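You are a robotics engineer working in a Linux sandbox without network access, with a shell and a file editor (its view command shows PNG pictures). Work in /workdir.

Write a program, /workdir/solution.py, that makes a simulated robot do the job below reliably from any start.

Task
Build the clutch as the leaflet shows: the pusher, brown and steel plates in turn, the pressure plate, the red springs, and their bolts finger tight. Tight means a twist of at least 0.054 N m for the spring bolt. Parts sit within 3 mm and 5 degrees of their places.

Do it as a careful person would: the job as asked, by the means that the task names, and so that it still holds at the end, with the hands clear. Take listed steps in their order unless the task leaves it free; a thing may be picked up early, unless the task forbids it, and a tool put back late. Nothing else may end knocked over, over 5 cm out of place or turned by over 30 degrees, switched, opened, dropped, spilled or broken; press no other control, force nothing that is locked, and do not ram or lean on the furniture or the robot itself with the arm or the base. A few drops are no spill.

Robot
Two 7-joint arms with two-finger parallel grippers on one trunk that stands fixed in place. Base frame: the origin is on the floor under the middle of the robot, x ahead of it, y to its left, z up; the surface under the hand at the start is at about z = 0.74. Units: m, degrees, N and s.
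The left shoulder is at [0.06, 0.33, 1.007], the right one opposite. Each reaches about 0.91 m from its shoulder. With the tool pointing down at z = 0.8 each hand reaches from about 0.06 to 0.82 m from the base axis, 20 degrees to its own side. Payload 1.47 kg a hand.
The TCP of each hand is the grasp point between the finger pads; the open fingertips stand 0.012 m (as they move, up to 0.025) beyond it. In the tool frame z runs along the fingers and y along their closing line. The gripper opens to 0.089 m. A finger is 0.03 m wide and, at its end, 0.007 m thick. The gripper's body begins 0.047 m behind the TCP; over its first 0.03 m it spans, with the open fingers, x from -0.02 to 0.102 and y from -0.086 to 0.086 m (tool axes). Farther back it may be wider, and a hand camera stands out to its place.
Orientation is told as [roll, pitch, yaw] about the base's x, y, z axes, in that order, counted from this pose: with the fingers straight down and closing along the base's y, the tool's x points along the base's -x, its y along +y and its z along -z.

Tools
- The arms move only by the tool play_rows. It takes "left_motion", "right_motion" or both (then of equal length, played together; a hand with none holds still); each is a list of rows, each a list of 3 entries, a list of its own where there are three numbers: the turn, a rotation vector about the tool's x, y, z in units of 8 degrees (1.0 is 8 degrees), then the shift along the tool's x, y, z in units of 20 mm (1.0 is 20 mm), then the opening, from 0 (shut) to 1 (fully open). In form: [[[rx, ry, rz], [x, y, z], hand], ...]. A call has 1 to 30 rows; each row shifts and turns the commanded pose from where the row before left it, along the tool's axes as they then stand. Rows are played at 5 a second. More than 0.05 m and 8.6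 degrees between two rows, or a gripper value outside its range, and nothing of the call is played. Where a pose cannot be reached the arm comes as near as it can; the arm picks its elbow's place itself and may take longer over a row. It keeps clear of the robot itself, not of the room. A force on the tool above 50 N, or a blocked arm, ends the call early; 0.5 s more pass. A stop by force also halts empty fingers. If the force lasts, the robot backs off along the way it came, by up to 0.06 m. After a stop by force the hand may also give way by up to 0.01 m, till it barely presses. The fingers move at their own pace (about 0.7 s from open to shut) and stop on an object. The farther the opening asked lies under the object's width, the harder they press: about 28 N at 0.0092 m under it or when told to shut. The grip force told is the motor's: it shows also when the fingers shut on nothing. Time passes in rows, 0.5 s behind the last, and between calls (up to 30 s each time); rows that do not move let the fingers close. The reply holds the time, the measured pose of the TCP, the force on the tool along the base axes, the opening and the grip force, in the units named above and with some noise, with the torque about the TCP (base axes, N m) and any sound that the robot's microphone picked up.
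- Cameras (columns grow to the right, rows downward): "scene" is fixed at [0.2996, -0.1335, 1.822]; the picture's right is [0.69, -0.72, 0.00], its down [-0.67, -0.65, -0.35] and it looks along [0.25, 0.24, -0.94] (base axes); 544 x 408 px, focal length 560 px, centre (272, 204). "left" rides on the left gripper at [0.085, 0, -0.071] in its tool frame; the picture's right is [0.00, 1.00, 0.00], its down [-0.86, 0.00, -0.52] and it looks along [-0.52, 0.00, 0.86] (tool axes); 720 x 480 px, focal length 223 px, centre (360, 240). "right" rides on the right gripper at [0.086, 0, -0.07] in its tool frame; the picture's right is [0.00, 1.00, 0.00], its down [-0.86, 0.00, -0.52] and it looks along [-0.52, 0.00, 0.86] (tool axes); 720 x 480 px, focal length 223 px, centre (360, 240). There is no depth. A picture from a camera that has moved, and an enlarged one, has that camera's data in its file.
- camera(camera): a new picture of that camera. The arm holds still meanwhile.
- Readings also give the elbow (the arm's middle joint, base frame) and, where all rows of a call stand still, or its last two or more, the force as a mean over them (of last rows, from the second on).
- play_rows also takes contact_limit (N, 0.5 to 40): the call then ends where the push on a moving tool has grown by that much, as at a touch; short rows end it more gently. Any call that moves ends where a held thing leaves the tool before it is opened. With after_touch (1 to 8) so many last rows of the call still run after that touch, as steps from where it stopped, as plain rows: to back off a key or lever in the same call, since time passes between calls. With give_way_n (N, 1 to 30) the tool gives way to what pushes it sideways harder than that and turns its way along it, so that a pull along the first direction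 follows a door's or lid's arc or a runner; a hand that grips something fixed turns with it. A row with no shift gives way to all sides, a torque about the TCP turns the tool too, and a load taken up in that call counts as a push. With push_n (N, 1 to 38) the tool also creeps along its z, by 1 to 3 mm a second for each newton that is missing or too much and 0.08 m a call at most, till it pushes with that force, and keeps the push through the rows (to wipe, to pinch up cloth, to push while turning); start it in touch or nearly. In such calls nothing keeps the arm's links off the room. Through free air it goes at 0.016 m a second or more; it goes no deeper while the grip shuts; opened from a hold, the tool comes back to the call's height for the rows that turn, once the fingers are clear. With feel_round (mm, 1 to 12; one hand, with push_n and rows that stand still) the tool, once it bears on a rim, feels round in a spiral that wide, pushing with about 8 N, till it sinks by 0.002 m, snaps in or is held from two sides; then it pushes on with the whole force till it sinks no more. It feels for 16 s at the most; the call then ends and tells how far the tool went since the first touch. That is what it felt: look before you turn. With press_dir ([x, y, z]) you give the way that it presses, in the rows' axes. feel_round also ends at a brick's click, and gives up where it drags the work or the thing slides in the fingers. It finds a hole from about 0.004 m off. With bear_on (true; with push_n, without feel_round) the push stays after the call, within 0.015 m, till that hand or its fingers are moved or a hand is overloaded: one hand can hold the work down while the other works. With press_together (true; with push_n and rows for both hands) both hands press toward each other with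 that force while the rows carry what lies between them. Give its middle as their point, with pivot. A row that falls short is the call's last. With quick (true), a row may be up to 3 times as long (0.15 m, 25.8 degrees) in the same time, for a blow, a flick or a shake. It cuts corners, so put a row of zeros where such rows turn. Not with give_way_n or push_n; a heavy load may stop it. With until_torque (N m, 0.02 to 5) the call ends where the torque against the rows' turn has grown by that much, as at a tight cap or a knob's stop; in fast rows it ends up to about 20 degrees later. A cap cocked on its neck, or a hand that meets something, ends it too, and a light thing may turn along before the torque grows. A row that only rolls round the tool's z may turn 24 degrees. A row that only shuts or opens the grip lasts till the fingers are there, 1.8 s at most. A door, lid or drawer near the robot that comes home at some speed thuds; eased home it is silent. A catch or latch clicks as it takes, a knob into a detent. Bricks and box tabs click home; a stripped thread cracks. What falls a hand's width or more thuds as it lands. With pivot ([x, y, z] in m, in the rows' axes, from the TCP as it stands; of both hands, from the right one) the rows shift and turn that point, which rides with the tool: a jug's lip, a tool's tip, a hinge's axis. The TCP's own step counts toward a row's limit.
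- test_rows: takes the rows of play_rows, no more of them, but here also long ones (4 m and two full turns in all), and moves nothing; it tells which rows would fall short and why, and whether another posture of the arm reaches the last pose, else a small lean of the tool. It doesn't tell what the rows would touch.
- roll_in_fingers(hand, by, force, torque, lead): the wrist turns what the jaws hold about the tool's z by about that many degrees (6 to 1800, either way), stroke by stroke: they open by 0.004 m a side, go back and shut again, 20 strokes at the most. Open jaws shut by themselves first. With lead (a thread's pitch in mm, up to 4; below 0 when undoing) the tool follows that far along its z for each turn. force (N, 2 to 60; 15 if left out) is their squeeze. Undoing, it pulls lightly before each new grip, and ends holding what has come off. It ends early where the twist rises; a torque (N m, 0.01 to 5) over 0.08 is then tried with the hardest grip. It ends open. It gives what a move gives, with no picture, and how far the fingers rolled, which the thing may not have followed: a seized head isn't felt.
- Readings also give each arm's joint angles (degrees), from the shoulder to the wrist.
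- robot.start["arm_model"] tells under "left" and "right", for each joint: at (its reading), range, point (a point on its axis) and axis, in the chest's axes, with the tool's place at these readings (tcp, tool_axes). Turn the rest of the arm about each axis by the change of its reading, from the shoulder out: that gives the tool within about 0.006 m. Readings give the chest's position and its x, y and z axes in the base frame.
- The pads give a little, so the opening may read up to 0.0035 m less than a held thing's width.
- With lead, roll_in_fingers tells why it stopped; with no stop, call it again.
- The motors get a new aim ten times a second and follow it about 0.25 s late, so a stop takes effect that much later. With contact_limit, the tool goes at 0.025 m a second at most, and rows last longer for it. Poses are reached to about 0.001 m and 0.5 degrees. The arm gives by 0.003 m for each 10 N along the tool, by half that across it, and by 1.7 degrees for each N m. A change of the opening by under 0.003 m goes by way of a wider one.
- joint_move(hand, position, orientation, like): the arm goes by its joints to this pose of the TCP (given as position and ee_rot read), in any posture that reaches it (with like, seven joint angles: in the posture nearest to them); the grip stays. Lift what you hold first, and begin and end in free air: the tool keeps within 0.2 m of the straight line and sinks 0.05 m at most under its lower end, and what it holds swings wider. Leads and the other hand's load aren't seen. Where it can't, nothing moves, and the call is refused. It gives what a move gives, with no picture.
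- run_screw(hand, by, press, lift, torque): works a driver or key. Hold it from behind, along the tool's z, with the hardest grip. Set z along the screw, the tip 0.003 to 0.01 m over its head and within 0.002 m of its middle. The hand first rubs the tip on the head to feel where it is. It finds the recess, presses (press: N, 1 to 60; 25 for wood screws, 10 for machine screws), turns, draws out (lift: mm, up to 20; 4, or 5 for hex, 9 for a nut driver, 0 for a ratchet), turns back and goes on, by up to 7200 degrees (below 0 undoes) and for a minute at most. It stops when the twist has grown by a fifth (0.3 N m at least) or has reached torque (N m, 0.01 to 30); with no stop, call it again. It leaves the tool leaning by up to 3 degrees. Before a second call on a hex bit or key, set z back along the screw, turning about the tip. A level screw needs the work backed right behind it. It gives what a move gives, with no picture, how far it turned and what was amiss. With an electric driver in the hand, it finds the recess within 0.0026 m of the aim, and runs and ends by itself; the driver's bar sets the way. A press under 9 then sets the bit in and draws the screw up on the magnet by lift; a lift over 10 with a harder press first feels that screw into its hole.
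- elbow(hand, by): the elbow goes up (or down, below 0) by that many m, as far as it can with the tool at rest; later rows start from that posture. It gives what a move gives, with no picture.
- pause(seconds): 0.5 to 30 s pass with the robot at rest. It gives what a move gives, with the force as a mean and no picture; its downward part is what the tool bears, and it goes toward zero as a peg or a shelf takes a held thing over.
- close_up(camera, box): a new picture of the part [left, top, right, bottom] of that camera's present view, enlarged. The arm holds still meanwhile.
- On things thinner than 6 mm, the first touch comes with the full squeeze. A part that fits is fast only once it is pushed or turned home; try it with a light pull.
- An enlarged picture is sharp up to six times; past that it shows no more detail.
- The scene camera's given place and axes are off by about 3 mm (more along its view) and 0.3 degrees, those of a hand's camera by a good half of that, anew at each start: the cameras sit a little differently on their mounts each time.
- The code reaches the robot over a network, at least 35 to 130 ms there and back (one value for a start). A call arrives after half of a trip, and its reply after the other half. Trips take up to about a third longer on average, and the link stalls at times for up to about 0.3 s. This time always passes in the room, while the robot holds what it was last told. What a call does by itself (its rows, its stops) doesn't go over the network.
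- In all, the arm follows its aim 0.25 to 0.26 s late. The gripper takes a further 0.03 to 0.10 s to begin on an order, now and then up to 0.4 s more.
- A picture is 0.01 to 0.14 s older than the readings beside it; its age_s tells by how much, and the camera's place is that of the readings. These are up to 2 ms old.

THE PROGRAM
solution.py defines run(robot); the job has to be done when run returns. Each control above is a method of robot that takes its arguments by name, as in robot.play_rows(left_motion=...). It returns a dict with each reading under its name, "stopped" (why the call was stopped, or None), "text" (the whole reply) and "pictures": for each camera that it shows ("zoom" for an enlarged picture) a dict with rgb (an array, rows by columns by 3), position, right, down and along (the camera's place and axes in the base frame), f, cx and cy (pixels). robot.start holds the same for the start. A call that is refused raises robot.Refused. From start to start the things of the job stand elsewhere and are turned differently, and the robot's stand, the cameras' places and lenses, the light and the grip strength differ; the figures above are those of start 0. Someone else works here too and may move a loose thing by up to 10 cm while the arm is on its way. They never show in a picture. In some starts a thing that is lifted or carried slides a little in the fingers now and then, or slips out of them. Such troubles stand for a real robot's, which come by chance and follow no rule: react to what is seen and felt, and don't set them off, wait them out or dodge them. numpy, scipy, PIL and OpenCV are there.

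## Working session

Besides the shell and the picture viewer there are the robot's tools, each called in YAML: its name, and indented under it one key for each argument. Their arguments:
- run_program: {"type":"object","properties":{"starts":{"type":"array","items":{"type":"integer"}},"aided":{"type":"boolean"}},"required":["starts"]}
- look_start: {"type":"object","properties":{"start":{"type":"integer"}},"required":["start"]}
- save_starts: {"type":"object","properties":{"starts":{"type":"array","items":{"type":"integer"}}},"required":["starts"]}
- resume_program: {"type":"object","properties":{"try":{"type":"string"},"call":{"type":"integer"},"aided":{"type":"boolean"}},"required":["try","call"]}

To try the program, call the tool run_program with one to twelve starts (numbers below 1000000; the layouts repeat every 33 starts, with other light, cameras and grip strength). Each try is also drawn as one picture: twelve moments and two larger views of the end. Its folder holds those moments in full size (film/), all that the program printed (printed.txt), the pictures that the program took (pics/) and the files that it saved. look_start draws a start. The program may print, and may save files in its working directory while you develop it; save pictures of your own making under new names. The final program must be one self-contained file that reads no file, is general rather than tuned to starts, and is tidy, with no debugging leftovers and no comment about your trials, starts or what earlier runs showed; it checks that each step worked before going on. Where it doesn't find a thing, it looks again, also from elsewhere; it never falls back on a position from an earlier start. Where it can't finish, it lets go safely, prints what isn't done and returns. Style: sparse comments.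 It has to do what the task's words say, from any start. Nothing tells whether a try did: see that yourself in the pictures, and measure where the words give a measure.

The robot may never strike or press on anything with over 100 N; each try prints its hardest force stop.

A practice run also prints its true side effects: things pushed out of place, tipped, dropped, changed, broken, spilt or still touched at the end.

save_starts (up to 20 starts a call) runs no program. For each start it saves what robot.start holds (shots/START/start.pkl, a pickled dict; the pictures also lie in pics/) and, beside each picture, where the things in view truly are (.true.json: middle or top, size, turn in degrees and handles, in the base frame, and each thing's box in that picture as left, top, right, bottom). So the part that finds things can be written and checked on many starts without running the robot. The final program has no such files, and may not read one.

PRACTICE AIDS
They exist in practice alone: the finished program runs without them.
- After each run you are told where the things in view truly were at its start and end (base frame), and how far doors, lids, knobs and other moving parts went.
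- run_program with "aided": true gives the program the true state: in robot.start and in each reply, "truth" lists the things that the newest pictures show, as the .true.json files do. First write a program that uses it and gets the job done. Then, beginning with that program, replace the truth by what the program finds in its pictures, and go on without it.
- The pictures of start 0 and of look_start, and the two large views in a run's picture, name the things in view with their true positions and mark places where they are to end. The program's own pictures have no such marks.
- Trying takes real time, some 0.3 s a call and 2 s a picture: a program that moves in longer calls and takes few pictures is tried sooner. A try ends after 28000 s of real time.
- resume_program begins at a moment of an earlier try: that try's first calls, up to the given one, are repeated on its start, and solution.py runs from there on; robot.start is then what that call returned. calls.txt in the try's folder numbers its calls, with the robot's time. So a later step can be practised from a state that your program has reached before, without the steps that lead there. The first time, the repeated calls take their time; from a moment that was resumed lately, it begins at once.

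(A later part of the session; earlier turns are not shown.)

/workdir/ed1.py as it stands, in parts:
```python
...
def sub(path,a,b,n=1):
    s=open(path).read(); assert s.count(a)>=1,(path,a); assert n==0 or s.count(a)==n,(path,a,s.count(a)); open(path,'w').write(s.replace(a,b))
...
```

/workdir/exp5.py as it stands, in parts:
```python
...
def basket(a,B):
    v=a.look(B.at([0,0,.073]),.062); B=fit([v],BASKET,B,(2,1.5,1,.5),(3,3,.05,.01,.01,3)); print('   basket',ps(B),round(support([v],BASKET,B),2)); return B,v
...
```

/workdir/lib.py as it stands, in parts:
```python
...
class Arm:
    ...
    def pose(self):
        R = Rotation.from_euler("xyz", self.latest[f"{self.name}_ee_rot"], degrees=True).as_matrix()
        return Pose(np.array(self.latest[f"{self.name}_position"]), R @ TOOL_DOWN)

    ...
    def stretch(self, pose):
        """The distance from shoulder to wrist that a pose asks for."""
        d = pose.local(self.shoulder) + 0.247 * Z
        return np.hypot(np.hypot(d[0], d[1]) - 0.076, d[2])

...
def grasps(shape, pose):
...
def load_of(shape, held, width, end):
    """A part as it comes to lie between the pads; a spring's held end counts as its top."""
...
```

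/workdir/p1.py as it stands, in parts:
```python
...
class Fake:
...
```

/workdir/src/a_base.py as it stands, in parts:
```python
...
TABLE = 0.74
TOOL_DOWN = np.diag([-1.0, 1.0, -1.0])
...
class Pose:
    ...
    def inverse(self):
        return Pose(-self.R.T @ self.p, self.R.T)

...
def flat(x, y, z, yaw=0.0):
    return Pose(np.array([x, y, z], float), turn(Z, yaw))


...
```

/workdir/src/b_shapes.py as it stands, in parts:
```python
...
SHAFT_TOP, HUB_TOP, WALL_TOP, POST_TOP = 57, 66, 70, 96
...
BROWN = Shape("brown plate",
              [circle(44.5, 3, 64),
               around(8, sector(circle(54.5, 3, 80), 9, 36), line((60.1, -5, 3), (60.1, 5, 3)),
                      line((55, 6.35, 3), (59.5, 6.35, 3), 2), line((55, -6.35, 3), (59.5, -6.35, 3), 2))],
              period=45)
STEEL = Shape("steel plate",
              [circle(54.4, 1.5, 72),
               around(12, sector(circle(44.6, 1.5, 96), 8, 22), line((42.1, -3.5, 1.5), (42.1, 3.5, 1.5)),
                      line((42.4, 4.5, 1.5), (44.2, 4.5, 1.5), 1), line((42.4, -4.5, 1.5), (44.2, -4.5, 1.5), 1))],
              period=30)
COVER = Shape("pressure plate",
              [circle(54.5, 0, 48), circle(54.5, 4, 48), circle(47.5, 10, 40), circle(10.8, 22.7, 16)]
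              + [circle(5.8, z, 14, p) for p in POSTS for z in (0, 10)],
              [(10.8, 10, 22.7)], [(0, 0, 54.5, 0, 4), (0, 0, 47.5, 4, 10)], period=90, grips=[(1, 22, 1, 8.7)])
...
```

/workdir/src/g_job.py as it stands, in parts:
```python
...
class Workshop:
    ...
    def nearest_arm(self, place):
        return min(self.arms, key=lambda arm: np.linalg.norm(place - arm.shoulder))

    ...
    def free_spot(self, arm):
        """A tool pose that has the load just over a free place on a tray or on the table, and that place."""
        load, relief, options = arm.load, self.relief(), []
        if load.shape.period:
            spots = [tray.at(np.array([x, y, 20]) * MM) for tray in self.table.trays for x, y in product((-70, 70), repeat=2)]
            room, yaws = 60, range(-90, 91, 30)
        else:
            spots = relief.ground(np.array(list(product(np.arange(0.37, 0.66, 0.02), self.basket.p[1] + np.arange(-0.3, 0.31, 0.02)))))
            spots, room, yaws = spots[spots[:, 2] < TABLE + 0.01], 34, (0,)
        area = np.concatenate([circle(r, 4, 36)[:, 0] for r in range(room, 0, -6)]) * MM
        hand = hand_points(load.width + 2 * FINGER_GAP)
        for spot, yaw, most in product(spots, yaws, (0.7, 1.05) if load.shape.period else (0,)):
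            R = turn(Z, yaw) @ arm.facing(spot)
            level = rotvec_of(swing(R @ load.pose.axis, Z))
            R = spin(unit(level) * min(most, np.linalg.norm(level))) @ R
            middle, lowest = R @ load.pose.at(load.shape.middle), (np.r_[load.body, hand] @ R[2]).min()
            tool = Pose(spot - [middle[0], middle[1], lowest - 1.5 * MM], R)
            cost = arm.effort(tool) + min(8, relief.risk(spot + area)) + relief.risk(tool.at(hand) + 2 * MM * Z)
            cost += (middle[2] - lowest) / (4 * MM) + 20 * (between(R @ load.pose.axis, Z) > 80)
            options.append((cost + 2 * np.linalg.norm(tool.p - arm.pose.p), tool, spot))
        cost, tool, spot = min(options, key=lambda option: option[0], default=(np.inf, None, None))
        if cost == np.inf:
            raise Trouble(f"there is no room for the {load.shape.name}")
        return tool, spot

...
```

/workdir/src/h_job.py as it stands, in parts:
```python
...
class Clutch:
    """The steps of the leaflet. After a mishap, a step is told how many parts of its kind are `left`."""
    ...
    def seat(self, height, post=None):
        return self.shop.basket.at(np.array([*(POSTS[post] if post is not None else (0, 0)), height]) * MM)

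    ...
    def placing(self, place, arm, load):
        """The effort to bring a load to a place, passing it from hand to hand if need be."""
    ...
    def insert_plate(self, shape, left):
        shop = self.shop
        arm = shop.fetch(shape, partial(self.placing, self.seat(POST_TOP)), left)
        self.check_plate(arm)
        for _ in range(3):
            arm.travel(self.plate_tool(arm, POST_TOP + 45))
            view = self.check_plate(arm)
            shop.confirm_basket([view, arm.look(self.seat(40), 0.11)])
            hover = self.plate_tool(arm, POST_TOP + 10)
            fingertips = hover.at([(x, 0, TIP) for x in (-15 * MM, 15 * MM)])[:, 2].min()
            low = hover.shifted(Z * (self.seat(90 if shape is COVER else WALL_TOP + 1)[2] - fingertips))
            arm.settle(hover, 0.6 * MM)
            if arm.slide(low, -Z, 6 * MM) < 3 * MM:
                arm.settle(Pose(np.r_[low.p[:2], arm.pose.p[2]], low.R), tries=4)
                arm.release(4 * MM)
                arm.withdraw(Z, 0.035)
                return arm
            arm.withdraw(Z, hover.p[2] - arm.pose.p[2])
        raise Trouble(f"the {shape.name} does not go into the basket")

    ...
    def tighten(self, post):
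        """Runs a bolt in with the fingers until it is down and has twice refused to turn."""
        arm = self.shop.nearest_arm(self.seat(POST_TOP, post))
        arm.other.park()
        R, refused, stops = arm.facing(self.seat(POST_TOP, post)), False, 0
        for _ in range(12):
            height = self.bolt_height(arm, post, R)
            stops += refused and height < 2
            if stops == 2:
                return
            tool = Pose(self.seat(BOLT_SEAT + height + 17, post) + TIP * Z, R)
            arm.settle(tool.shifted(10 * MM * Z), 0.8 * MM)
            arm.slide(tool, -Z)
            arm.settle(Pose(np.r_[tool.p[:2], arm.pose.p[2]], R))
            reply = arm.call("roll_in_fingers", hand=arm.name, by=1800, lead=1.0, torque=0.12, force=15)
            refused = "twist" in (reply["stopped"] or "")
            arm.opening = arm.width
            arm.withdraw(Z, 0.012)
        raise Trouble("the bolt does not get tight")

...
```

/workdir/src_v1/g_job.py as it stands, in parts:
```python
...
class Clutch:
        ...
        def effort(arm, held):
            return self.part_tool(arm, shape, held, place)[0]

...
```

```bash
cd /workdir; cat > e.py <<'E'
from ed1 import *
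sub('src/h_job.py','partial(self.placing, self.seat(POST_TOP)), left)','partial(self.placing, self.seat(POST_TOP + 70)), left)')
sub('src/h_job.py','''        for _ in range(12):
            height = self.bolt_height''','''        for torque in [0.12] * 4 + [0.09] * 8:
            height = self.bolt_height''')
sub('src/h_job.py','torque=0.12, force=15','torque=torque, force=15')
sub('src/g_job.py','''        """A tool pose that has the load just over a free place on a tray or on the table, and that place."""
        load, relief, options = arm.load, self.relief(), []
''','''        """A tool pose that has the load just over a free place, best one that the arm by the basket reaches, and that place."""
        load, relief, builder, options = arm.load, self.relief(), self.nearest_arm(self.basket.p), []
''')
sub('src/g_job.py','''            options.append((cost + 2 * np.linalg.norm(tool.p - arm.pose.p), tool, spot))
''','''            cost += 3 * (builder.stretch(Pose(spot + 0.08 * Z, TOOL_DOWN)) > 0.61)
            options.append((cost + 2 * np.linalg.norm(tool.p - arm.pose.p), tool, spot))
''')
E
python3 e.py; ./build.sh; cat > t2.py <<'E'
from p1 import *
import json
by={'friction plate':BROWN,'steel plate':STEEL,'pressure plate':COVER}
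for n in range(33):
    C=Clutch(Fake(n)); W=C.shop
    f=[x for x in os.listdir(f'shots/{n}/pics') if x.endswith('scene.true.json')][0]; T=json.load(open(f'shots/{n}/pics/{f}')); T=T if isinstance(T,list) else T['things']
    b=[t for t in T if t['name']=='clutch basket'][0]; W.basket=flat(*b['centre'][:2],TABLE,b['yaw']); out=[]
    for t in T:
        if t['name'] in by:
            sh=by[t['name']]; P=flat(*t['centre'][:2],.76,t['yaw']); best=(np.inf,'')
            for g in grasps(sh,P):
                if g.cost<1:
                    for a in W.arms:
                        e=a.effort(g.tool)
                        if e<np.inf:
                            e+=C.placing(C.seat(POST_TOP+70),a,load_of(sh,g.tool.inverse()@P,g.width,g.end)); best=min(best,(e+g.cost,a.name[0]))
            out.append(f'{sh.name[0]}{best[1]}{best[0]:.1f}')
    print(n,b['centre'][:2],[round(a.stretch(Pose(C.seat(POST_TOP+109),TOOL_DOWN)),3) for a in W.arms],' '.join(out))
E
python3 t2.py | sed 's/np.float64//g'
```

```text
0 [0.465, 0.119] [(0.423), (0.56)] bl0.0 bl0.1 bl0.1 bl0.1 sl0.1 sr0.1 sr0.1 pr0.2
1 [0.517, 0.053] [(0.494), (0.552)] bl0.1 bl0.1 bl0.1 bl0.1 sr0.1 sr0.1 sr0.1 pr0.2
2 [0.485, 0.114] [(0.441), (0.57)] bl0.1 bl0.1 bl0.1 bl0.1 sl0.1 sr0.1 sr0.2 pr0.3
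3 [0.471, 0.016] [(0.478), (0.497)] bl0.1 bl0.1 bl0.1 bl0.1 sr0.1 sr0.1 sr0.1 pr0.1
4 [0.528, 0.06] [(0.5), (0.565)] bl0.1 bl0.1 bl0.1 bl0.1 sl0.1 sr0.1 sr0.1 pr0.2
5 [0.528, 0.06] [(0.5), (0.564)] bl0.1 bl0.1 bl0.1 bl0.1 sl0.1 sr0.1 sr0.1 pr0.2
6 [0.416, 0.012] [(0.442), (0.457)] bl0.1 bl0.1 bl0.1 bl0.1 sr0.1 sr0.1 sr0.1 pr0.1
7 [0.536, 0.101] [(0.489), (0.595)] bl0.1 bl0.0 bl0.1 bl0.0 sl0.1 sr0.2 sr0.1 pr0.5
8 [0.528, 0.01] [(0.525), (0.535)] bl0.1 bl0.1 bl0.1 bl0.1 sr0.1 sr0.1 sr0.1 pr0.1
9 [0.562, 0.094] [(0.513), (0.61)] bl0.1 bl0.0 bl0.1 bl0.0 sl0.1 sr0.2 sr0.7 pr1.0
10 [0.549, 0.043] [(0.524), (0.57)] bl0.1 bl0.1 bl0.1 bl0.1 sr0.1 sr0.1 sr0.4 pr0.4
11 [0.503, 0.05] [(0.485), (0.54)] bl0.1 bl0.1 bl0.2 bl0.1 sr0.1 sr0.1 sr0.1 pr0.2
12 [0.49, 0.069] [(0.465), (0.543)] bl0.1 bl0.0 bl0.1 bl0.0 sl0.1 sr0.1 sr0.1 pr0.1
13 [0.507, 0.012] [(0.507), (0.521)] bl0.2 bl0.1 bl0.1 bl0.1 sr0.0 sr0.0 sr0.1 pr0.2
14 [0.528, 0.06] [(0.5), (0.564)] bl0.1 bl0.1 bl0.1 bl0.1 sr0.1 sr0.1 sr0.2 pr0.2
15 [0.528, 0.11] [(0.478), (0.596)] bl0.1 bl0.0 bl0.1 bl0.0 sl0.0 sr0.2 sr0.2 pr0.5
16 [0.487, 0.013] [(0.492), (0.507)] bl0.1 bl0.1 bl0.1 bl0.1 sr0.1 sr0.1 sr0.2 pr0.2
17 [0.535, 0.066] [(0.503), (0.573)] bl0.1 bl0.1 bl0.1 bl0.1 sl0.1 sr0.1 sr0.1 pr0.3
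18 [0.528, 0.06] [(0.5), (0.564)] bl0.1 bl0.1 bl0.1 bl0.1 sr0.1 sr0.1 sr0.2 pr0.2
19 [0.578, 0.01] [(0.564), (0.574)] bl0.1 bl0.1 bl0.1 bl0.1 sl0.1 sr0.1 sr0.1 pr0.3
20 [0.508, 0.01] [(0.509), (0.52)] bl0.1 bl0.1 bl0.1 bl0.0 sr0.1 sr0.2 sr0.2 pr0.1
21 [0.52, -0.068] [(0.563), (0.49)] bl0.1 br0.2 bl0.1 bl0.1 sr0.1 sr0.1 sr0.1 pr0.1
22 [0.483, 0.105] [(0.443), (0.562)] bl0.1 bl0.1 bl0.1 bl0.1 sl0.1 sr0.1 sr0.1 pr0.2
23 [0.534, 0.066] [(0.502), (0.573)] bl0.1 bl0.1 bl0.1 bl0.1 sl0.1 sr0.1 sr0.1 pr0.2
24 [0.528, 0.06] [(0.5), (0.564)] bl0.1 bl0.1 bl0.1 bl0.1 sl0.1 sr0.1 sr0.1 pr0.2
25 [0.528, 0.06] [(0.5), (0.564)] bl0.1 bl0.1 bl0.1 bl0.1 sl0.1 sr0.1 sr0.1 pr0.2
26 [0.528, -0.04] [(0.552), (0.509)] bl0.1 br0.1 bl0.1 bl0.1 sr0.1 sr0.1 sr0.1 pr0.1
27 [0.464, 0.044] [(0.458), (0.509)] bl0.1 bl0.0 bl0.0 bl0.0 sl0.1 sr0.1 sr0.1 pr0.2
28 [0.514, 0.055] [(0.491), (0.551)] bl0.1 bl0.1 bl0.1 bl0.1 sr0.1 sr0.1 sr0.1 pr0.2
29 [0.582, 0.121] [(0.52), (0.641)] bl0.0 bl0.0 bl0.0 bl0.0 sl0.0 sr0.6 sr0.9 pinf
30 [0.578, 0.01] [(0.564), (0.574)] bl0.1 bl0.1 bl0.1 bl0.1 sr0.1 sr0.1 sr0.5 pr0.8
31 [0.528, 0.06] [(0.5), (0.564)] bl0.1 bl0.1 bl0.1 bl0.1 sl0.1 sr0.1 sr0.1 pr0.2
32 [0.444, 0.055] [(0.437), (0.503)] bl0.1 bl0.1 bl0.1 bl0.1 sr0.1 sr0.1 sr0.1 pr0.2
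```

```bash
cd /workdir && ls && wc -l solution.py && md5sum solution.py && cat build.sh && cat src/g_job.py src/h_job.py
```

```text
__pycache__
a1.py
a10.py
a11.py
a12.py
a2.py
a3.py
a4.py
a5.py
a6.py
a7.py
a8.py
a9.py
build.sh
cal015.pkl
dev.py
dv.py
e.py
ed1.py
exp.py
exp1.py
exp10.py
exp11.py
exp2.py
exp3.py
exp4.py
exp5.py
exp6.py
exp7.py
exp8.py
exp9.py
f1.py
f2.py
f3.py
f4.py
fit0.py
g1.py
g2.py
k1.py
k2.py
k3.py
lib.py
lib0.py
m1.py
m2.py
m3.py
m4.py
m5.py
m6.py
mounts.pkl
p1.py
p2.py
p3.py
pics
runs
s1.py
s2.py
s3.py
s4.py
shots
small.pkl
solution.py
src
src_v1
src_v2
src_v3
src_v4
start0
state5_470.pkl
t.py
t1.py
t10.py
t2.py
t3.py
t4.py
t5.py
t6.py
t7.py
t8.py
t9.py
tr.sh
truth.py
v
x1.pkl
x10.py
x11.py
x12.py
x9.py
xh.py
xt.py
1704 solution.py
bb5b6dce676dd7ae0616a3a1db4979cc  solution.py
#!/bin/bash
# usage: build.sh [extra]  -> solution.py ; lib.py is the same without the extra
cd /workdir; cat src/*.py > lib.py; cat lib.py "$@" > solution.py; python3 -m py_compile solution.py


# ---------------------------------------------------------------- finding, fetching and passing parts

class Workshop:
    """Both arms and what they know of the table and of the clutch so far."""

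    def __init__(self, robot):
        latest = dict(robot.start)
        self.arms = [Arm(robot, name, latest) for name in ("left", "right")]
        self.arms[0].other, self.arms[1].other = self.arms[::-1]
        self.table = self.basket = None
        self.stack, self.covered, self.sprung, self.bolted = FIRST_PLATE, False, [], []
        self.surveys = 0

    def nearest_arm(self, place):
        return min(self.arms, key=lambda arm: np.linalg.norm(place - arm.shoulder))

    def overview(self, arm):
        """Views from high above the arm's half of the table, from other places each time."""
        spots = [(0.45, 0.36), (0.7, 0.36), (0.7, 0.08)] if arm.side > 0 else [(0.7, -0.2), (0.45, -0.2), (0.45, 0.08)]
        shift = 0.03 * heading(100 * self.surveys) * (self.surveys > 0)
        R, views = pointing_down(180) @ turn(Y, 10), []
        width, height = arm.lens["rgb"].shape[1::-1]
        for x, y in spots:
            arm.move(Pose(np.array([x, y, TABLE + 0.45]) + shift - R @ arm.camera.p, R))
            views.append(arm.picture((width / 4, 0, 3 * width / 4, height / 2)))
        arm.park()
        arm.table_hue = commonest_hue([view.image for view in views])
        for view in views:
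            view.table_hue = arm.table_hue
        return views

    def survey(self):
        for arm in self.arms:
            arm.park()
        views = [view for arm in self.arms for view in self.overview(arm)]
        self.surveys += 1
        self.table = Survey(views)
        found = self.table.basket
        self.basket = found.rolled(180 * round((self.basket.yaw - found.yaw) / 180)) if self.basket else found

    def calibrate(self, arm):
        """Finds how the camera sits on the hand from views of the basket all round."""
        arm.other.park()
        centre, views = self.basket.at(73 * MM * Z), []
        for yaw, point, lean in ((160, (86, 0, 200), 0), (160, (50, 60, 110), 0), (160, (50, -60, 110), 0),
                                 (160, (0, 0, 110), 30), (250, (40, 0, 110), 0), (70, (40, 0, 110), 0), (70, (110, 0, 120), 0)):
            R = pointing_down(arm.outward(centre) + arm.side * yaw) @ turn(Y, lean)
            arm.move(Pose(centre - R @ point * MM, R))
            views.append(arm.look(centre, 0.05))
        agreement, basket, camera = best_of(fit_camera(views, self.basket, arm.camera.shifted(np.array(off) * MM))
                                            for off in product((-3, 0, 3), repeat=3))
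        if agreement < 0.5:
            raise Trouble("the basket is not where it was")
        self.basket, arm.camera = basket, camera

    def view_basket(self, arm):
        """Looks down into the basket and renews its pose."""
        arm.other.park()
        centre, posts, spread = self.basket.at(73 * MM * Z), post_tops(self.bolted), (3, 3, 0.01, 0.01, 0.01, 3)
        R = arm.facing(centre)
        arm.travel(Pose(centre + 0.2 * Z - R @ arm.camera.p, R))
        view = arm.look(centre, 0.075)
        turns = [self.basket.rolled(yaw).R for yaw in range(-20, 21, 2)]
        rough = search([view], BASKET, turns, self.basket.at(BASKET.middle), (15, 15, 0), 1.2 * MM)
        guesses = [self.basket, fit([view], BASKET, rough, (2, 1, 0.6), spread)]
        fits = [fit([view], posts, guess, (1.5, 1, 0.5), spread) for guess in guesses]
        agreement, basket = max(((support([view], posts, pose), pose) for pose in fits), key=lambda option: option[0])
        if agreement < 0.35:
            raise Trouble("the basket cannot be made out")
        self.basket = basket
        return view

    def confirm_basket(self, views):
        if support(views, BASKET, self.basket, 0.8 * MM) < 0.22:
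            raise Trouble("the basket is not where it was")

    def relief(self, without=None):
        table, basket = self.table, self.basket
        pegs = BASKET_PEGS + [(0, 0, 57, self.stack)] + [(*POSTS[k], 8.5, SPRING_SEAT + 26) for k in self.sprung]
        pegs += [(*POSTS[k], r, BOLT_SEAT + top) for k in self.bolted for r, top in ((9.5, 16), (6, 24))]
        things = [(basket, BASE_BLOCKS, pegs)] + [(basket.shifted(self.stack * MM * Z), [], COVER_PEGS)] * self.covered
        things += [(pose, LEAFLET_BLOCKS, []) for pose in table.leaflets] + [(pose, TRAY_BLOCKS, []) for pose in table.trays]
        things += [(pose, RACK_BLOCKS, RACK_PEGS) for pose in table.racks]
        for part in table.loose:
            if part is not without:
                shape = part.shapes[0]
                pegs = COVER_PEGS if shape is COVER else RING_PEGS if shape.period else [(0, 0, 13, 12)]
                things.append((flat(*part.place), [], pegs))
        return Relief(np.array([0.6, basket.p[1]]), things)

    def viewpoints(self, arm, place, radius, relief):
        """Tool poses that show a place from three sides that are well apart and not blocked."""
        hand, options = hand_points(arm.opening), []
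        for sight in 0.375 * heading(np.arange(0, 360, 30) + 37 * self.surveys) + 0.927 * Z:
            hidden = relief.risk(place + sight * np.arange(0.008, 0.25, 0.004)[:, None]) > 1
            for R in (arm.facing(place, lean) for lean in (10, 20, 30, 40, 0)):
                tool = Pose(place + 0.25 * sight - R @ arm.camera.p, R)
                in_frame = 3.5 * radius - 0.28 < (sight @ R)[0] < 0.66 - 2 * radius
                if in_frame and tool.p[0] > 0.25 and arm.effort(tool) < 2 and not relief.risk(tool.at(hand) - 0.01 * Z):
                    options.append((sight, tool, 0.3 if hidden else 1))
                    break
        chosen = max(combinations(options, 3), default=(), key=lambda three: np.prod([weight for *_, weight in three])
                     * np.linalg.norm(np.cross(three[1][0] - three[0][0], three[2][0] - three[0][0])).round(3))
        return [tool for _, tool, _ in chosen] if len(options) > 3 else []

    def views_of(self, place, radius, relief):
        nearest, views = self.nearest_arm(place), []
        for arm in (nearest, nearest.other):
            for tool in () if views else self.viewpoints(arm, place, radius, relief):
                arm.other.park()
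                arm.move(*([tool] if views else arm.way_to(tool)))
                views.append(arm.look(place, radius))
        return views

    def examine(self, part):
        """Takes a close look at a loose part; tells whether it is there."""
        plate = part.shapes[0].period
        views = self.views_of(part.place, 0.075 if plate else 0.03, self.relief(part))
        if not views:
            return False
        agreement, shape, pose = (recognise_plate(views, part.shapes[0], part.place, part.pose.axis if part.pose else Z)
                                  if plate else recognise_part(views, part.shapes, part.place))
        if agreement < (0.3 if plate else 0.37):
            return False
        part.shapes, part.place, part.pose = [shape], pose.at(shape.middle), pose
        if plate:
            self.table.trays = [fit(views, TRAY, tray, (2, 1.2, 0.7), (2, 2, 0.01, 0.01, 0.01, 1)) for tray in self.table.trays]
        return True

    def look_on_basket(self, shape):
        """Looks for a part that has fallen onto the basket, to be fetched next."""
        views = self.views_of(self.basket.at((self.stack + 15) * MM * Z), 0.135 if shape.period else 0.07, self.relief())
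        agreement, _, pose = recognise_fallen(views, shape, self.basket, self.stack)
        if agreement > (0.33 if shape.period else 0.35):
            self.table.loose.insert(0, Loose([shape], pose.at(shape.middle), pose))

    def plan_grasp(self, part, placing):
        """The best arm and grasp; `placing(arm, load)` is what it then takes to place the part."""
        shape, relief, hands, options = part.shapes[0], self.relief(part), {}, []
        for grasp in grasps(shape, part.pose):
            efforts = [(arm.effort(grasp.tool), arm) for arm in self.arms]
            if min(effort for effort, _ in efforts) < np.inf:
                if grasp.width not in hands:
                    hands[grasp.width] = hand_points(grasp.width + 2 * FINGER_GAP, grasp.width)
                cost = grasp.cost + relief.risk(grasp.tool.at(hands[grasp.width]))
                options += [(cost + effort, arm, grasp) for effort, arm in efforts if cost + effort < np.inf]
        best, failed = [], []
        for cost, arm, grasp in sorted(options, key=lambda option: option[0]):
            if len(best) < 40 or cost < best[-1][0]:
                load = load_of(shape, grasp.tool.inverse() @ part.pose, grasp.width, grasp.end)
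                onward = placing(arm, load) if grasp.end else np.inf
                best.append((cost + min(onward, 10), arm, replace(grasp, end=grasp.end if onward < 10 else 0)))
                best = sorted(best, key=lambda option: option[0])[:40]
        for _, arm, grasp in best:
            if all(other is not arm or np.linalg.norm(R - grasp.tool.R) > 0.3 for other, R in failed):
                arm.other.park()
                if arm.would_reach(grasp.tool):
                    return arm, grasp
                failed.append((arm, grasp.tool.R))
        return None

    def pick_up(self, part, arm, grasp):
        shape, tool = part.shapes[0], grasp.tool
        arm.opening = grasp.width + 2 * FINGER_GAP
        arm.travel(tool.backed(0.032))
        view = arm.look(part.place, shape.radius + 0.01)
        seen = fit([view], shape, part.pose, (1, 0.6), (0.7, 0.7, 0.5, 1, 1, 1))
        if support([view], shape, seen) < 0.2:
            raise Trouble(f"the {shape.name} is no longer where it was")
        if arm.slide(tool, tool.axis, 6 * MM) > 1.5 * MM:
            arm.withdraw(-tool.axis, 0.02)
            raise Trouble(f"the fingers met something beside the {shape.name}")
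        arm.settle(tool, 0.6 * MM, 3)
        if shape.period and 0 < part.pose.local(tool.at(TIP * Z))[2] < 2 * MM:
            arm.play([flat(0, 0, 0)] * 4, push_n=3)
        arm.take(shape, part.pose, grasp.width, grasp.end)
        self.table.loose.remove(part)
        arm.withdraw(part.pose.axis if part.pose.tilt < 15 else Z, 0.02)

    def drag(self, part):
        """Rakes a small part that offers no hold into the open with an edge of the shut fingertips."""
        relief, hand, options = self.relief(part), hand_points(0), []
        body = part.pose.at(part.shapes[0].edges[:, 0])
        around_it = np.concatenate([circle(r, 0, 36)[:, 0] for r in (8, 13, 18, 23)]) * MM + part.place
        for way in heading(np.arange(0, 360, 20)):
            blocked = sum(min(9, relief.risk(body + (ahead * way + 3 * Z) * MM)) for ahead in (7, 14))
            crowded = 30 * np.mean(relief.ground(around_it + 16 * MM * way)[:, 2] > part.place[2] - 4 * MM)
            tops = [points[points[:, 2] > points[:, 2].max() - 0.7 * MM].mean(0)
                    for points in (body, body[(body - part.place) @ way > 0])]
            for top, arm, yaw, lean in product(tops, self.arms, range(0, 360, 90), (10, 25, 40, 55)):
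                R = turn(np.cross(Z, way), lean) @ pointing_down(bearing(way) + yaw)
                edge = np.r_[np.sign((way @ R)[:2].round(1)) * [15 * MM, 7 * MM], TIP]
                tool = Pose(top - 1.5 * MM * way - R @ edge, R)
                if arm.effort(tool) < np.inf:
                    swept = np.concatenate([tool.at(hand) + (ahead * way - 3 * Z) * MM for ahead in (0, 10, 20)])
                    cost = blocked + crowded + (top - part.place) @ way / (10 * MM) + relief.risk(swept)
                    options.append((cost + arm.effort(tool), arm, tool, way))
        cost, arm, tool, way = min(options, key=lambda option: option[0], default=(np.inf,) * 4)
        if cost == np.inf:
            raise Trouble(f"the {part.shapes[0].name} cannot be reached")
        arm.other.park()
        arm.opening = 0
        arm.travel(tool.shifted(0.012 * Z))
        arm.slide(tool.shifted(-3 * MM * Z), -Z, 3 * MM, limit=2)
        arm.play([Pose(tool.R.T @ way * 2.5 * MM, np.eye(3))] * 8, push_n=2.5, press_dir=(-tool.R[2]).tolist())
        arm.withdraw(Z, 0.025)
        part.place = part.place + 14 * MM * way

    def shake_down(self, part):
        """Turns a ring that hangs on the splines or on the wall to and fro with the open fingertips, so that it drops."""
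        arm, sweep = self.nearest_arm(part.place), part.shapes[0].period / 40
        arm.other.park()
        arm.opening = FULLY_OPEN
        touch = Pose(self.basket.p * [1, 1, 0] + (part.place[2] + OPEN_TIP) * Z, arm.facing(part.place))
        arm.travel(touch.backed(0.05))
        arm.settle(touch.backed(0.04))
        if arm.slide(touch.backed(-6 * MM), -Z, limit=3) < 0.016:
            arm.play([flat(0, 0, 1.2 * MM)] + [flat(0, 0, 0, way * 3 * sweep) for way in np.repeat([1, -1, -1, 1], 8)])
        arm.withdraw(Z, 0.04)

    def in_sight(self, shape):
        """How many parts of a kind are about; a plate counts only where it is seen to lie flat."""
        return sum(not shape.period or self.examine(part) and part.pose.tilt < 10
                   for part in self.table.loose if shape in part.shapes)

    def fetch(self, shape, placing, left):
        """Picks up a part and returns the arm that holds it; with fewer than `left` in sight, one is missing."""
        if left and self.in_sight(shape) < left:
            self.look_on_basket(shape)
            self.table.loose += [part for part in self.table.faint if shape in part.shapes][:4]
        holdless = []
        for _ in range(16):
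            if part := next((part for part in self.table.loose if shape in part.shapes and part not in holdless), None):
                if not self.examine(part):
                    self.table.loose.remove(part)
                elif shape in part.shapes and (plan := self.plan_grasp(part, placing)):
                    arm, grasp = plan
                    self.pick_up(part, arm, grasp)
                    if grasp.end:
                        return arm
< truncated lines 340-403 >
...ver.move(giver.pose.backed(0.08))
        giver.park()
        return taker

    def free_spot(self, arm):
        """A tool pose that has the load just over a free place, best one that the arm by the basket reaches, and that place."""
        load, relief, builder, options = arm.load, self.relief(), self.nearest_arm(self.basket.p), []
        if load.shape.period:
            spots = [tray.at(np.array([x, y, 20]) * MM) for tray in self.table.trays for x, y in product((-70, 70), repeat=2)]
            room, yaws = 60, range(-90, 91, 30)
        else:
            spots = relief.ground(np.array(list(product(np.arange(0.37, 0.66, 0.02), self.basket.p[1] + np.arange(-0.3, 0.31, 0.02)))))
            spots, room, yaws = spots[spots[:, 2] < TABLE + 0.01], 34, (0,)
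        area = np.concatenate([circle(r, 4, 36)[:, 0] for r in range(room, 0, -6)]) * MM
        hand = hand_points(load.width + 2 * FINGER_GAP)
        for spot, yaw, most in product(spots, yaws, (0.7, 1.05) if load.shape.period else (0,)):
            R = turn(Z, yaw) @ arm.facing(spot)
            level = rotvec_of(swing(R @ load.pose.axis, Z))
            R = spin(unit(level) * min(most, np.linalg.norm(level))) @ R
            middle, lowest = R @ load.pose.at(load.shape.middle), (np.r_[load.body, hand] @ R[2]).min()
            tool = Pose(spot - [middle[0], middle[1], lowest - 1.5 * MM], R)
            cost = arm.effort(tool) + min(8, relief.risk(spot + area)) + relief.risk(tool.at(hand) + 2 * MM * Z)
            cost += (middle[2] - lowest) / (4 * MM) + 20 * (between(R @ load.pose.axis, Z) > 80)
            cost += 3 * (builder.stretch(Pose(spot + 0.08 * Z, TOOL_DOWN)) > 0.61)
            options.append((cost + 2 * np.linalg.norm(tool.p - arm.pose.p), tool, spot))
        cost, tool, spot = min(options, key=lambda option: option[0], default=(np.inf, None, None))
        if cost == np.inf:
            raise Trouble(f"there is no room for the {load.shape.name}")
        return tool, spot

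    def put_down(self, arm):
        shape, (tool, spot) = arm.load.shape, self.free_spot(arm)
        arm.other.park()
        arm.travel(tool.shifted(0.04 * Z))
        arm.slide(tool.shifted(-0.04 * Z) if shape is COVER else tool, -Z, 5 * MM, limit=3)
        arm.release(2 * FINGER_GAP)
        arm.withdraw(-tool.axis, 0.03)
        self.table.loose.insert(0, Loose([shape], spot + (3 if shape.period else 10) * MM * Z))

    def clear_hands(self):
        """Leaves both hands empty and parked, as far as that goes."""
        for arm in sorted(self.arms, key=lambda arm: arm.load is not None):
            for _ in range(2):
                try:
                    if arm.load:
                        self.put_down(arm)
                    arm.opening = min(max(arm.opening, arm.width + 2 * FINGER_GAP), FULLY_OPEN)
                    arm.park()
                    break
                except Trouble as trouble:
                    print(f"While clearing the {arm.name} hand: {trouble}")


# ---------------------------------------------------------------- the job

class Clutch:
    """The steps of the leaflet. After a mishap, a step is told how many parts of its kind are `left`."""

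    def __init__(self, robot):
        self.shop = Workshop(robot)

    def seat(self, height, post=None):
        return self.shop.basket.at(np.array([*(POSTS[post] if post is not None else (0, 0)), height]) * MM)

    def seating(self, arm, load, place):
        """The effort and the easiest tool pose that has a load upright at a place, clear of the posts and in line with them."""
        shape, held, basket = load.shape, load.pose, self.shop.basket
        yaws = basket.yaw + np.arange(0, 360, 90)
        if shape.period:
            turned = [bearing(pointing_down(yaw + 45 * (shape is COVER)) @ held.R[:, 0]) for yaw in yaws]
            yaws = [yaw + wrap(basket.yaw - yaw, shape.period) for yaw in turned]
        else:
            yaws = yaws + 12 if shape is PUSHER else range(0, 360, 15)
        tools = [flat(*place, yaw) @ held.inverse() for yaw in yaws] if can_place(load) else []
        return min(((arm.effort(tool), tool) for tool in tools), key=lambda option: option[0], default=(np.inf, None))

    def placing(self, place, arm, load):
        """The effort to bring a load to a place, passing it from hand to hand if need be."""
        shape, effort = load.shape, self.seating(arm, load, place)[0]
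        if effort < np.inf or shape.period:
            return effort
        _, width, _, depth = shape.grips[0]
        square = load_of(shape, (end_face(shape, flat(0, 0, 0), 1) @ end_grasp(depth)).inverse(), width * MM, 1)
        if load.end < 0 or shape is SPRING:
            return 3 + self.seating(arm.other, square, place)[0]
        return 6 + self.seating(arm, square, place)[0]

    def plate_tool(self, arm, height):
        effort, tool = self.seating(arm, arm.load, self.seat(height))
        if effort == np.inf:
            raise Trouble(f"the {arm.load.shape.name} has turned in the fingers")
        return tool

    def check_plate(self, arm):
        view = arm.look((arm.pose @ arm.load.pose).p, 0.075)
        self.shop.measure_load(arm, [view])
        return view

    def insert_plate(self, shape, left):
        shop = self.shop
        arm = shop.fetch(shape, partial(self.placing, self.seat(POST_TOP + 70)), left)
        self.check_plate(arm)
        for _ in range(3):
            arm.travel(self.plate_tool(arm, POST_TOP + 45))
            view = self.check_plate(arm)
            shop.confirm_basket([view, arm.look(self.seat(40), 0.11)])
            hover = self.plate_tool(arm, POST_TOP + 10)
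            fingertips = hover.at([(x, 0, TIP) for x in (-15 * MM, 15 * MM)])[:, 2].min()
            low = hover.shifted(Z * (self.seat(90 if shape is COVER else WALL_TOP + 1)[2] - fingertips))
            arm.settle(hover, 0.6 * MM)
            if arm.slide(low, -Z, 6 * MM) < 3 * MM:
                arm.settle(Pose(np.r_[low.p[:2], arm.pose.p[2]], low.R), tries=4)
                arm.release(4 * MM)
                arm.withdraw(Z, 0.035)
                return arm
            arm.withdraw(Z, hover.p[2] - arm.pose.p[2])
        raise Trouble(f"the {shape.name} does not go into the basket")

    def plate_is_seated(self, arm, shape):
        view = self.shop.view_basket(arm)
        seat = Pose(self.seat(self.shop.stack), self.shop.basket.R)
        plate = fit([view], shape, seat, (1.5, 1, 0.5), (1, 1, 3, 1, 1, 2))
        brown = view.share("brown", seat.at(circle(49.5, 3, 90)[:, 0] * MM))
        return (support([view], shape, plate) > (0.29 if shape is STEEL else 0.36)
                and abs(plate.p[2] - seat.p[2]) < 3 * MM and plate.tilt < 2.5 and (brown > 0.3) == (shape is BROWN))

    def bring_watcher(self, arm, place):
        """Has the idle hand look at a place from the side; returns all who look."""
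        watcher = arm.other
        for lean, rise, off in ((lean, rise, off) for lean, rise in ((70, 0.05), (55, 0.11)) for off in (0, 25, -25, 50, -50)):
            yaw = watcher.side * 90 + off
            R = pointing_down(yaw) @ turn(Y, lean)
            tool = Pose(place + 0.21 * heading(yaw) + rise * Z - R @ watcher.camera.p, R)
            if watcher.effort(tool) < np.inf and watcher.would_reach(tool):
                watcher.travel(tool)
                return [arm, watcher]
        return [arm]

    def lower_part(self, arm, R, post, enough, aim):
        """Lowers the load to the height `aim`, feeling for the way if need be; tells whether it got below `enough`."""
        above, low = (Pose(self.seat(height, post) - R @ arm.load.pose.p, R) for height in (POST_TOP + 3, aim))
        slack = (enough - aim) * MM
        arm.settle(above, 0.3 * MM)
        if arm.slide(low, -Z, 4 * MM) > slack and post is not None:
            arm.play([flat(0, 0, 0)] * 3, push_n=8, feel_round=2.5, press_dir=(-R[2]).tolist())
            arm.slide(Pose(np.r_[arm.pose.p[:2], low.p[2]], R), -Z, 4 * MM)
        if arm.pose.p[2] - low.p[2] < slack and np.linalg.norm((arm.pose.p - low.p)[:2]) < 3 * MM:
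            if post is None:
                arm.settle(Pose(np.r_[low.p[:2], arm.pose.p[2]], R), 0.3 * MM, 5)
            return True
        arm.withdraw(Z, above.p[2] - arm.pose.p[2] + 0.005)
        return False

    def insert_part(self, shape, left, post, enough, aim):
        """Fetches a small part, lowers it onto a post or into the shaft and lets it go."""
        shop, place, lookers = self.shop, self.seat(POST_TOP + 55, post), []
        arm = shop.fetch(shape, partial(self.placing, place), left)
        for _ in range(7):
            load = arm.load
            effort, hover = self.seating(arm, load, place)
            if effort == np.inf:
                arm, lookers = shop.hand_over(arm), []
                continue
            arm.move(*([hover] if lookers else arm.way_to(hover)))
            lookers = lookers or self.bring_watcher(arm, place)
            shop.measure_load(arm, [looker.look(place + 0.008 * Z, 0.03) for looker in lookers])
            shop.confirm_basket([looker.look(self.seat(40), 0.11) for looker in lookers])
            if can_place(load) and self.lower_part(arm, swing((hover @ load.pose).axis, Z) @ hover.R, post, enough, aim):
                arm.release(1.6 * MM if shape is PUSHER else 6 * MM)
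                if shape is PUSHER:
                    # Open fingers would wedge between the posts.
                    arm.grip(9 * MM)
                    if arm.width > 12 * MM:
                        arm.load = load
                        arm.grip(0)
                arm.withdraw(Z, 0.035 if shape is PUSHER else 0.02)
                if not arm.load:
                    return arm
        raise Trouble(f"the {shape.name} does not go into its place")

    def pusher_is_seated(self, arm):
        view = self.shop.view_basket(arm)
        seat = flat(*self.seat(PUSHER_SEAT))
        pusher = fit([view], PUSHER, seat, (1, 0.5), (0.5, 0.5, 2, 0.01, 0.01, 0.01))
        return (support([view], PUSHER, pusher) > max(0.3, support([view], BORE, self.shop.basket) + 0.15)
                and np.linalg.norm(pusher.p - seat.p) < 4 * MM)

    def spring_shows(self, arm, post):
        """Whether the top of a spring shows round a post, with no bolt over it."""
        view = self.shop.view_basket(arm)
        return view.share("red", self.seat(SPRING_SEAT + 26, post) + circle(7.1, 0, 36)[:, 0] * MM) > 0.4

    def bolt_height(self, arm, post, R):
        """How far the bolt in a post stands over its seat, in mm."""
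        arm.opening = 11.2 * MM + 2 * FINGER_GAP
        arm.travel(Pose(self.seat(POST_TOP + 40, post) + TIP * Z, R))
        view, found = arm.look(self.seat(POST_TOP + 6, post), 0.025), []
        for height in np.arange(0, 12, 2):
            bolt = fit([view], BOLT, flat(*self.seat(BOLT_SEAT + height, post)), (1.2, 0.7, 0.4), (0.15, 0.15, 2, 0.5, 0.5, 0.01))
            found.append((support([view], BOLT, bolt), (bolt.p[2] - self.seat(BOLT_SEAT)[2]) / MM))
        agreement, height = max(found)
        if agreement < 0.25:
            raise Trouble("the bolt cannot be made out")
        return height

    def tighten(self, post):
        """Runs a bolt in with the fingers until it is down and has twice refused to turn."""
        arm = self.shop.nearest_arm(self.seat(POST_TOP, post))
        arm.other.park()
        R, refused, stops = arm.facing(self.seat(POST_TOP, post)), False, 0
        for torque in [0.12] * 4 + [0.09] * 8:
            height = self.bolt_height(arm, post, R)
            stops += refused and height < 2
            if stops == 2:
                return
            tool = Pose(self.seat(BOLT_SEAT + height + 17, post) + TIP * Z, R)
            arm.settle(tool.shifted(10 * MM * Z), 0.8 * MM)
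            arm.slide(tool, -Z)
            arm.settle(Pose(np.r_[tool.p[:2], arm.pose.p[2]], R))
            reply = arm.call("roll_in_fingers", hand=arm.name, by=1800, lead=1.0, torque=torque, force=15)
            refused = "twist" in (reply["stopped"] or "")
            arm.opening = arm.width
            arm.withdraw(Z, 0.012)
        raise Trouble("the bolt does not get tight")

    @property
    def near_arm(self):
        return self.shop.nearest_arm(self.seat(0))

    def prepare(self, _):
        for arm in self.shop.arms:
            self.shop.calibrate(arm)
        self.shop.survey()
        self.shop.view_basket(self.near_arm)

    def pusher(self, left):
        if not (left and self.pusher_is_seated(self.near_arm)):
            if not self.pusher_is_seated(self.insert_part(PUSHER, left, None, SHAFT_TOP + 7, SHAFT_TOP + 4)):
                raise Trouble("the pusher does not sit in the shaft")

    def plate(self, shape, left):
        if not (left and self.plate_is_seated(self.near_arm, shape)):
            if not self.plate_is_seated(self.insert_plate(shape, left), shape):
                raise Trouble(f"the {shape.name} does not lie flat in the basket")
        self.shop.stack += {BROWN: 3, STEEL: 1.5, COVER: 0}[shape]
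        self.shop.covered = shape is COVER

    def spring(self, post, left):
        if not (left and self.spring_shows(self.near_arm, post)):
            if not self.spring_shows(self.insert_part(SPRING, left, post, POST_TOP - 5, POST_TOP - 11), post):
                raise Trouble("the spring does not stand on its post")
        self.shop.sprung.append(post)

    def bolt(self, post, left):
        if self.spring_shows(self.near_arm, post):
            if self.spring_shows(self.insert_part(BOLT, left, post, POST_TOP - 4.5, POST_TOP - 7.5), post):
                raise Trouble("the bolt does not stand in its post")
        self.tighten(post)
        self.shop.bolted.append(post)

    def steps(self):
        """The kind of part and the action of each step."""
        return ([("survey", self.prepare), (PUSHER.name, self.pusher)]
                + [(shape.name, partial(self.plate, shape)) for shape in [BROWN, STEEL] * 3 + [BROWN, COVER]]
                + [(SPRING.name, partial(self.spring, post)) for post in range(4)]
                + [(BOLT.name, partial(self.bolt, post)) for post in (0, 2, 1, 3)])

    def attempt(self, name, step, left):
        """Does a step, looking over the table afresh after each mishap."""
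            try:
                if tried or self.shop.table is None:
                    self.shop.survey()
                step(left if tried else 0)
                return True
            except Trouble as trouble:
                print(f"Trouble with the {name}: {trouble}")
                self.shop.clear_hands()
        return False


def run(robot):
    clutch = Clutch(robot)
    steps = clutch.steps()
    while steps and clutch.attempt(*steps[0], sum(name == steps[0][0] for name, _ in steps)):
        steps.pop(0)
    clutch.shop.clear_hands()
    print("Not done: " + ", ".join(name for name, _ in steps) if steps else "The clutch is built.")
```

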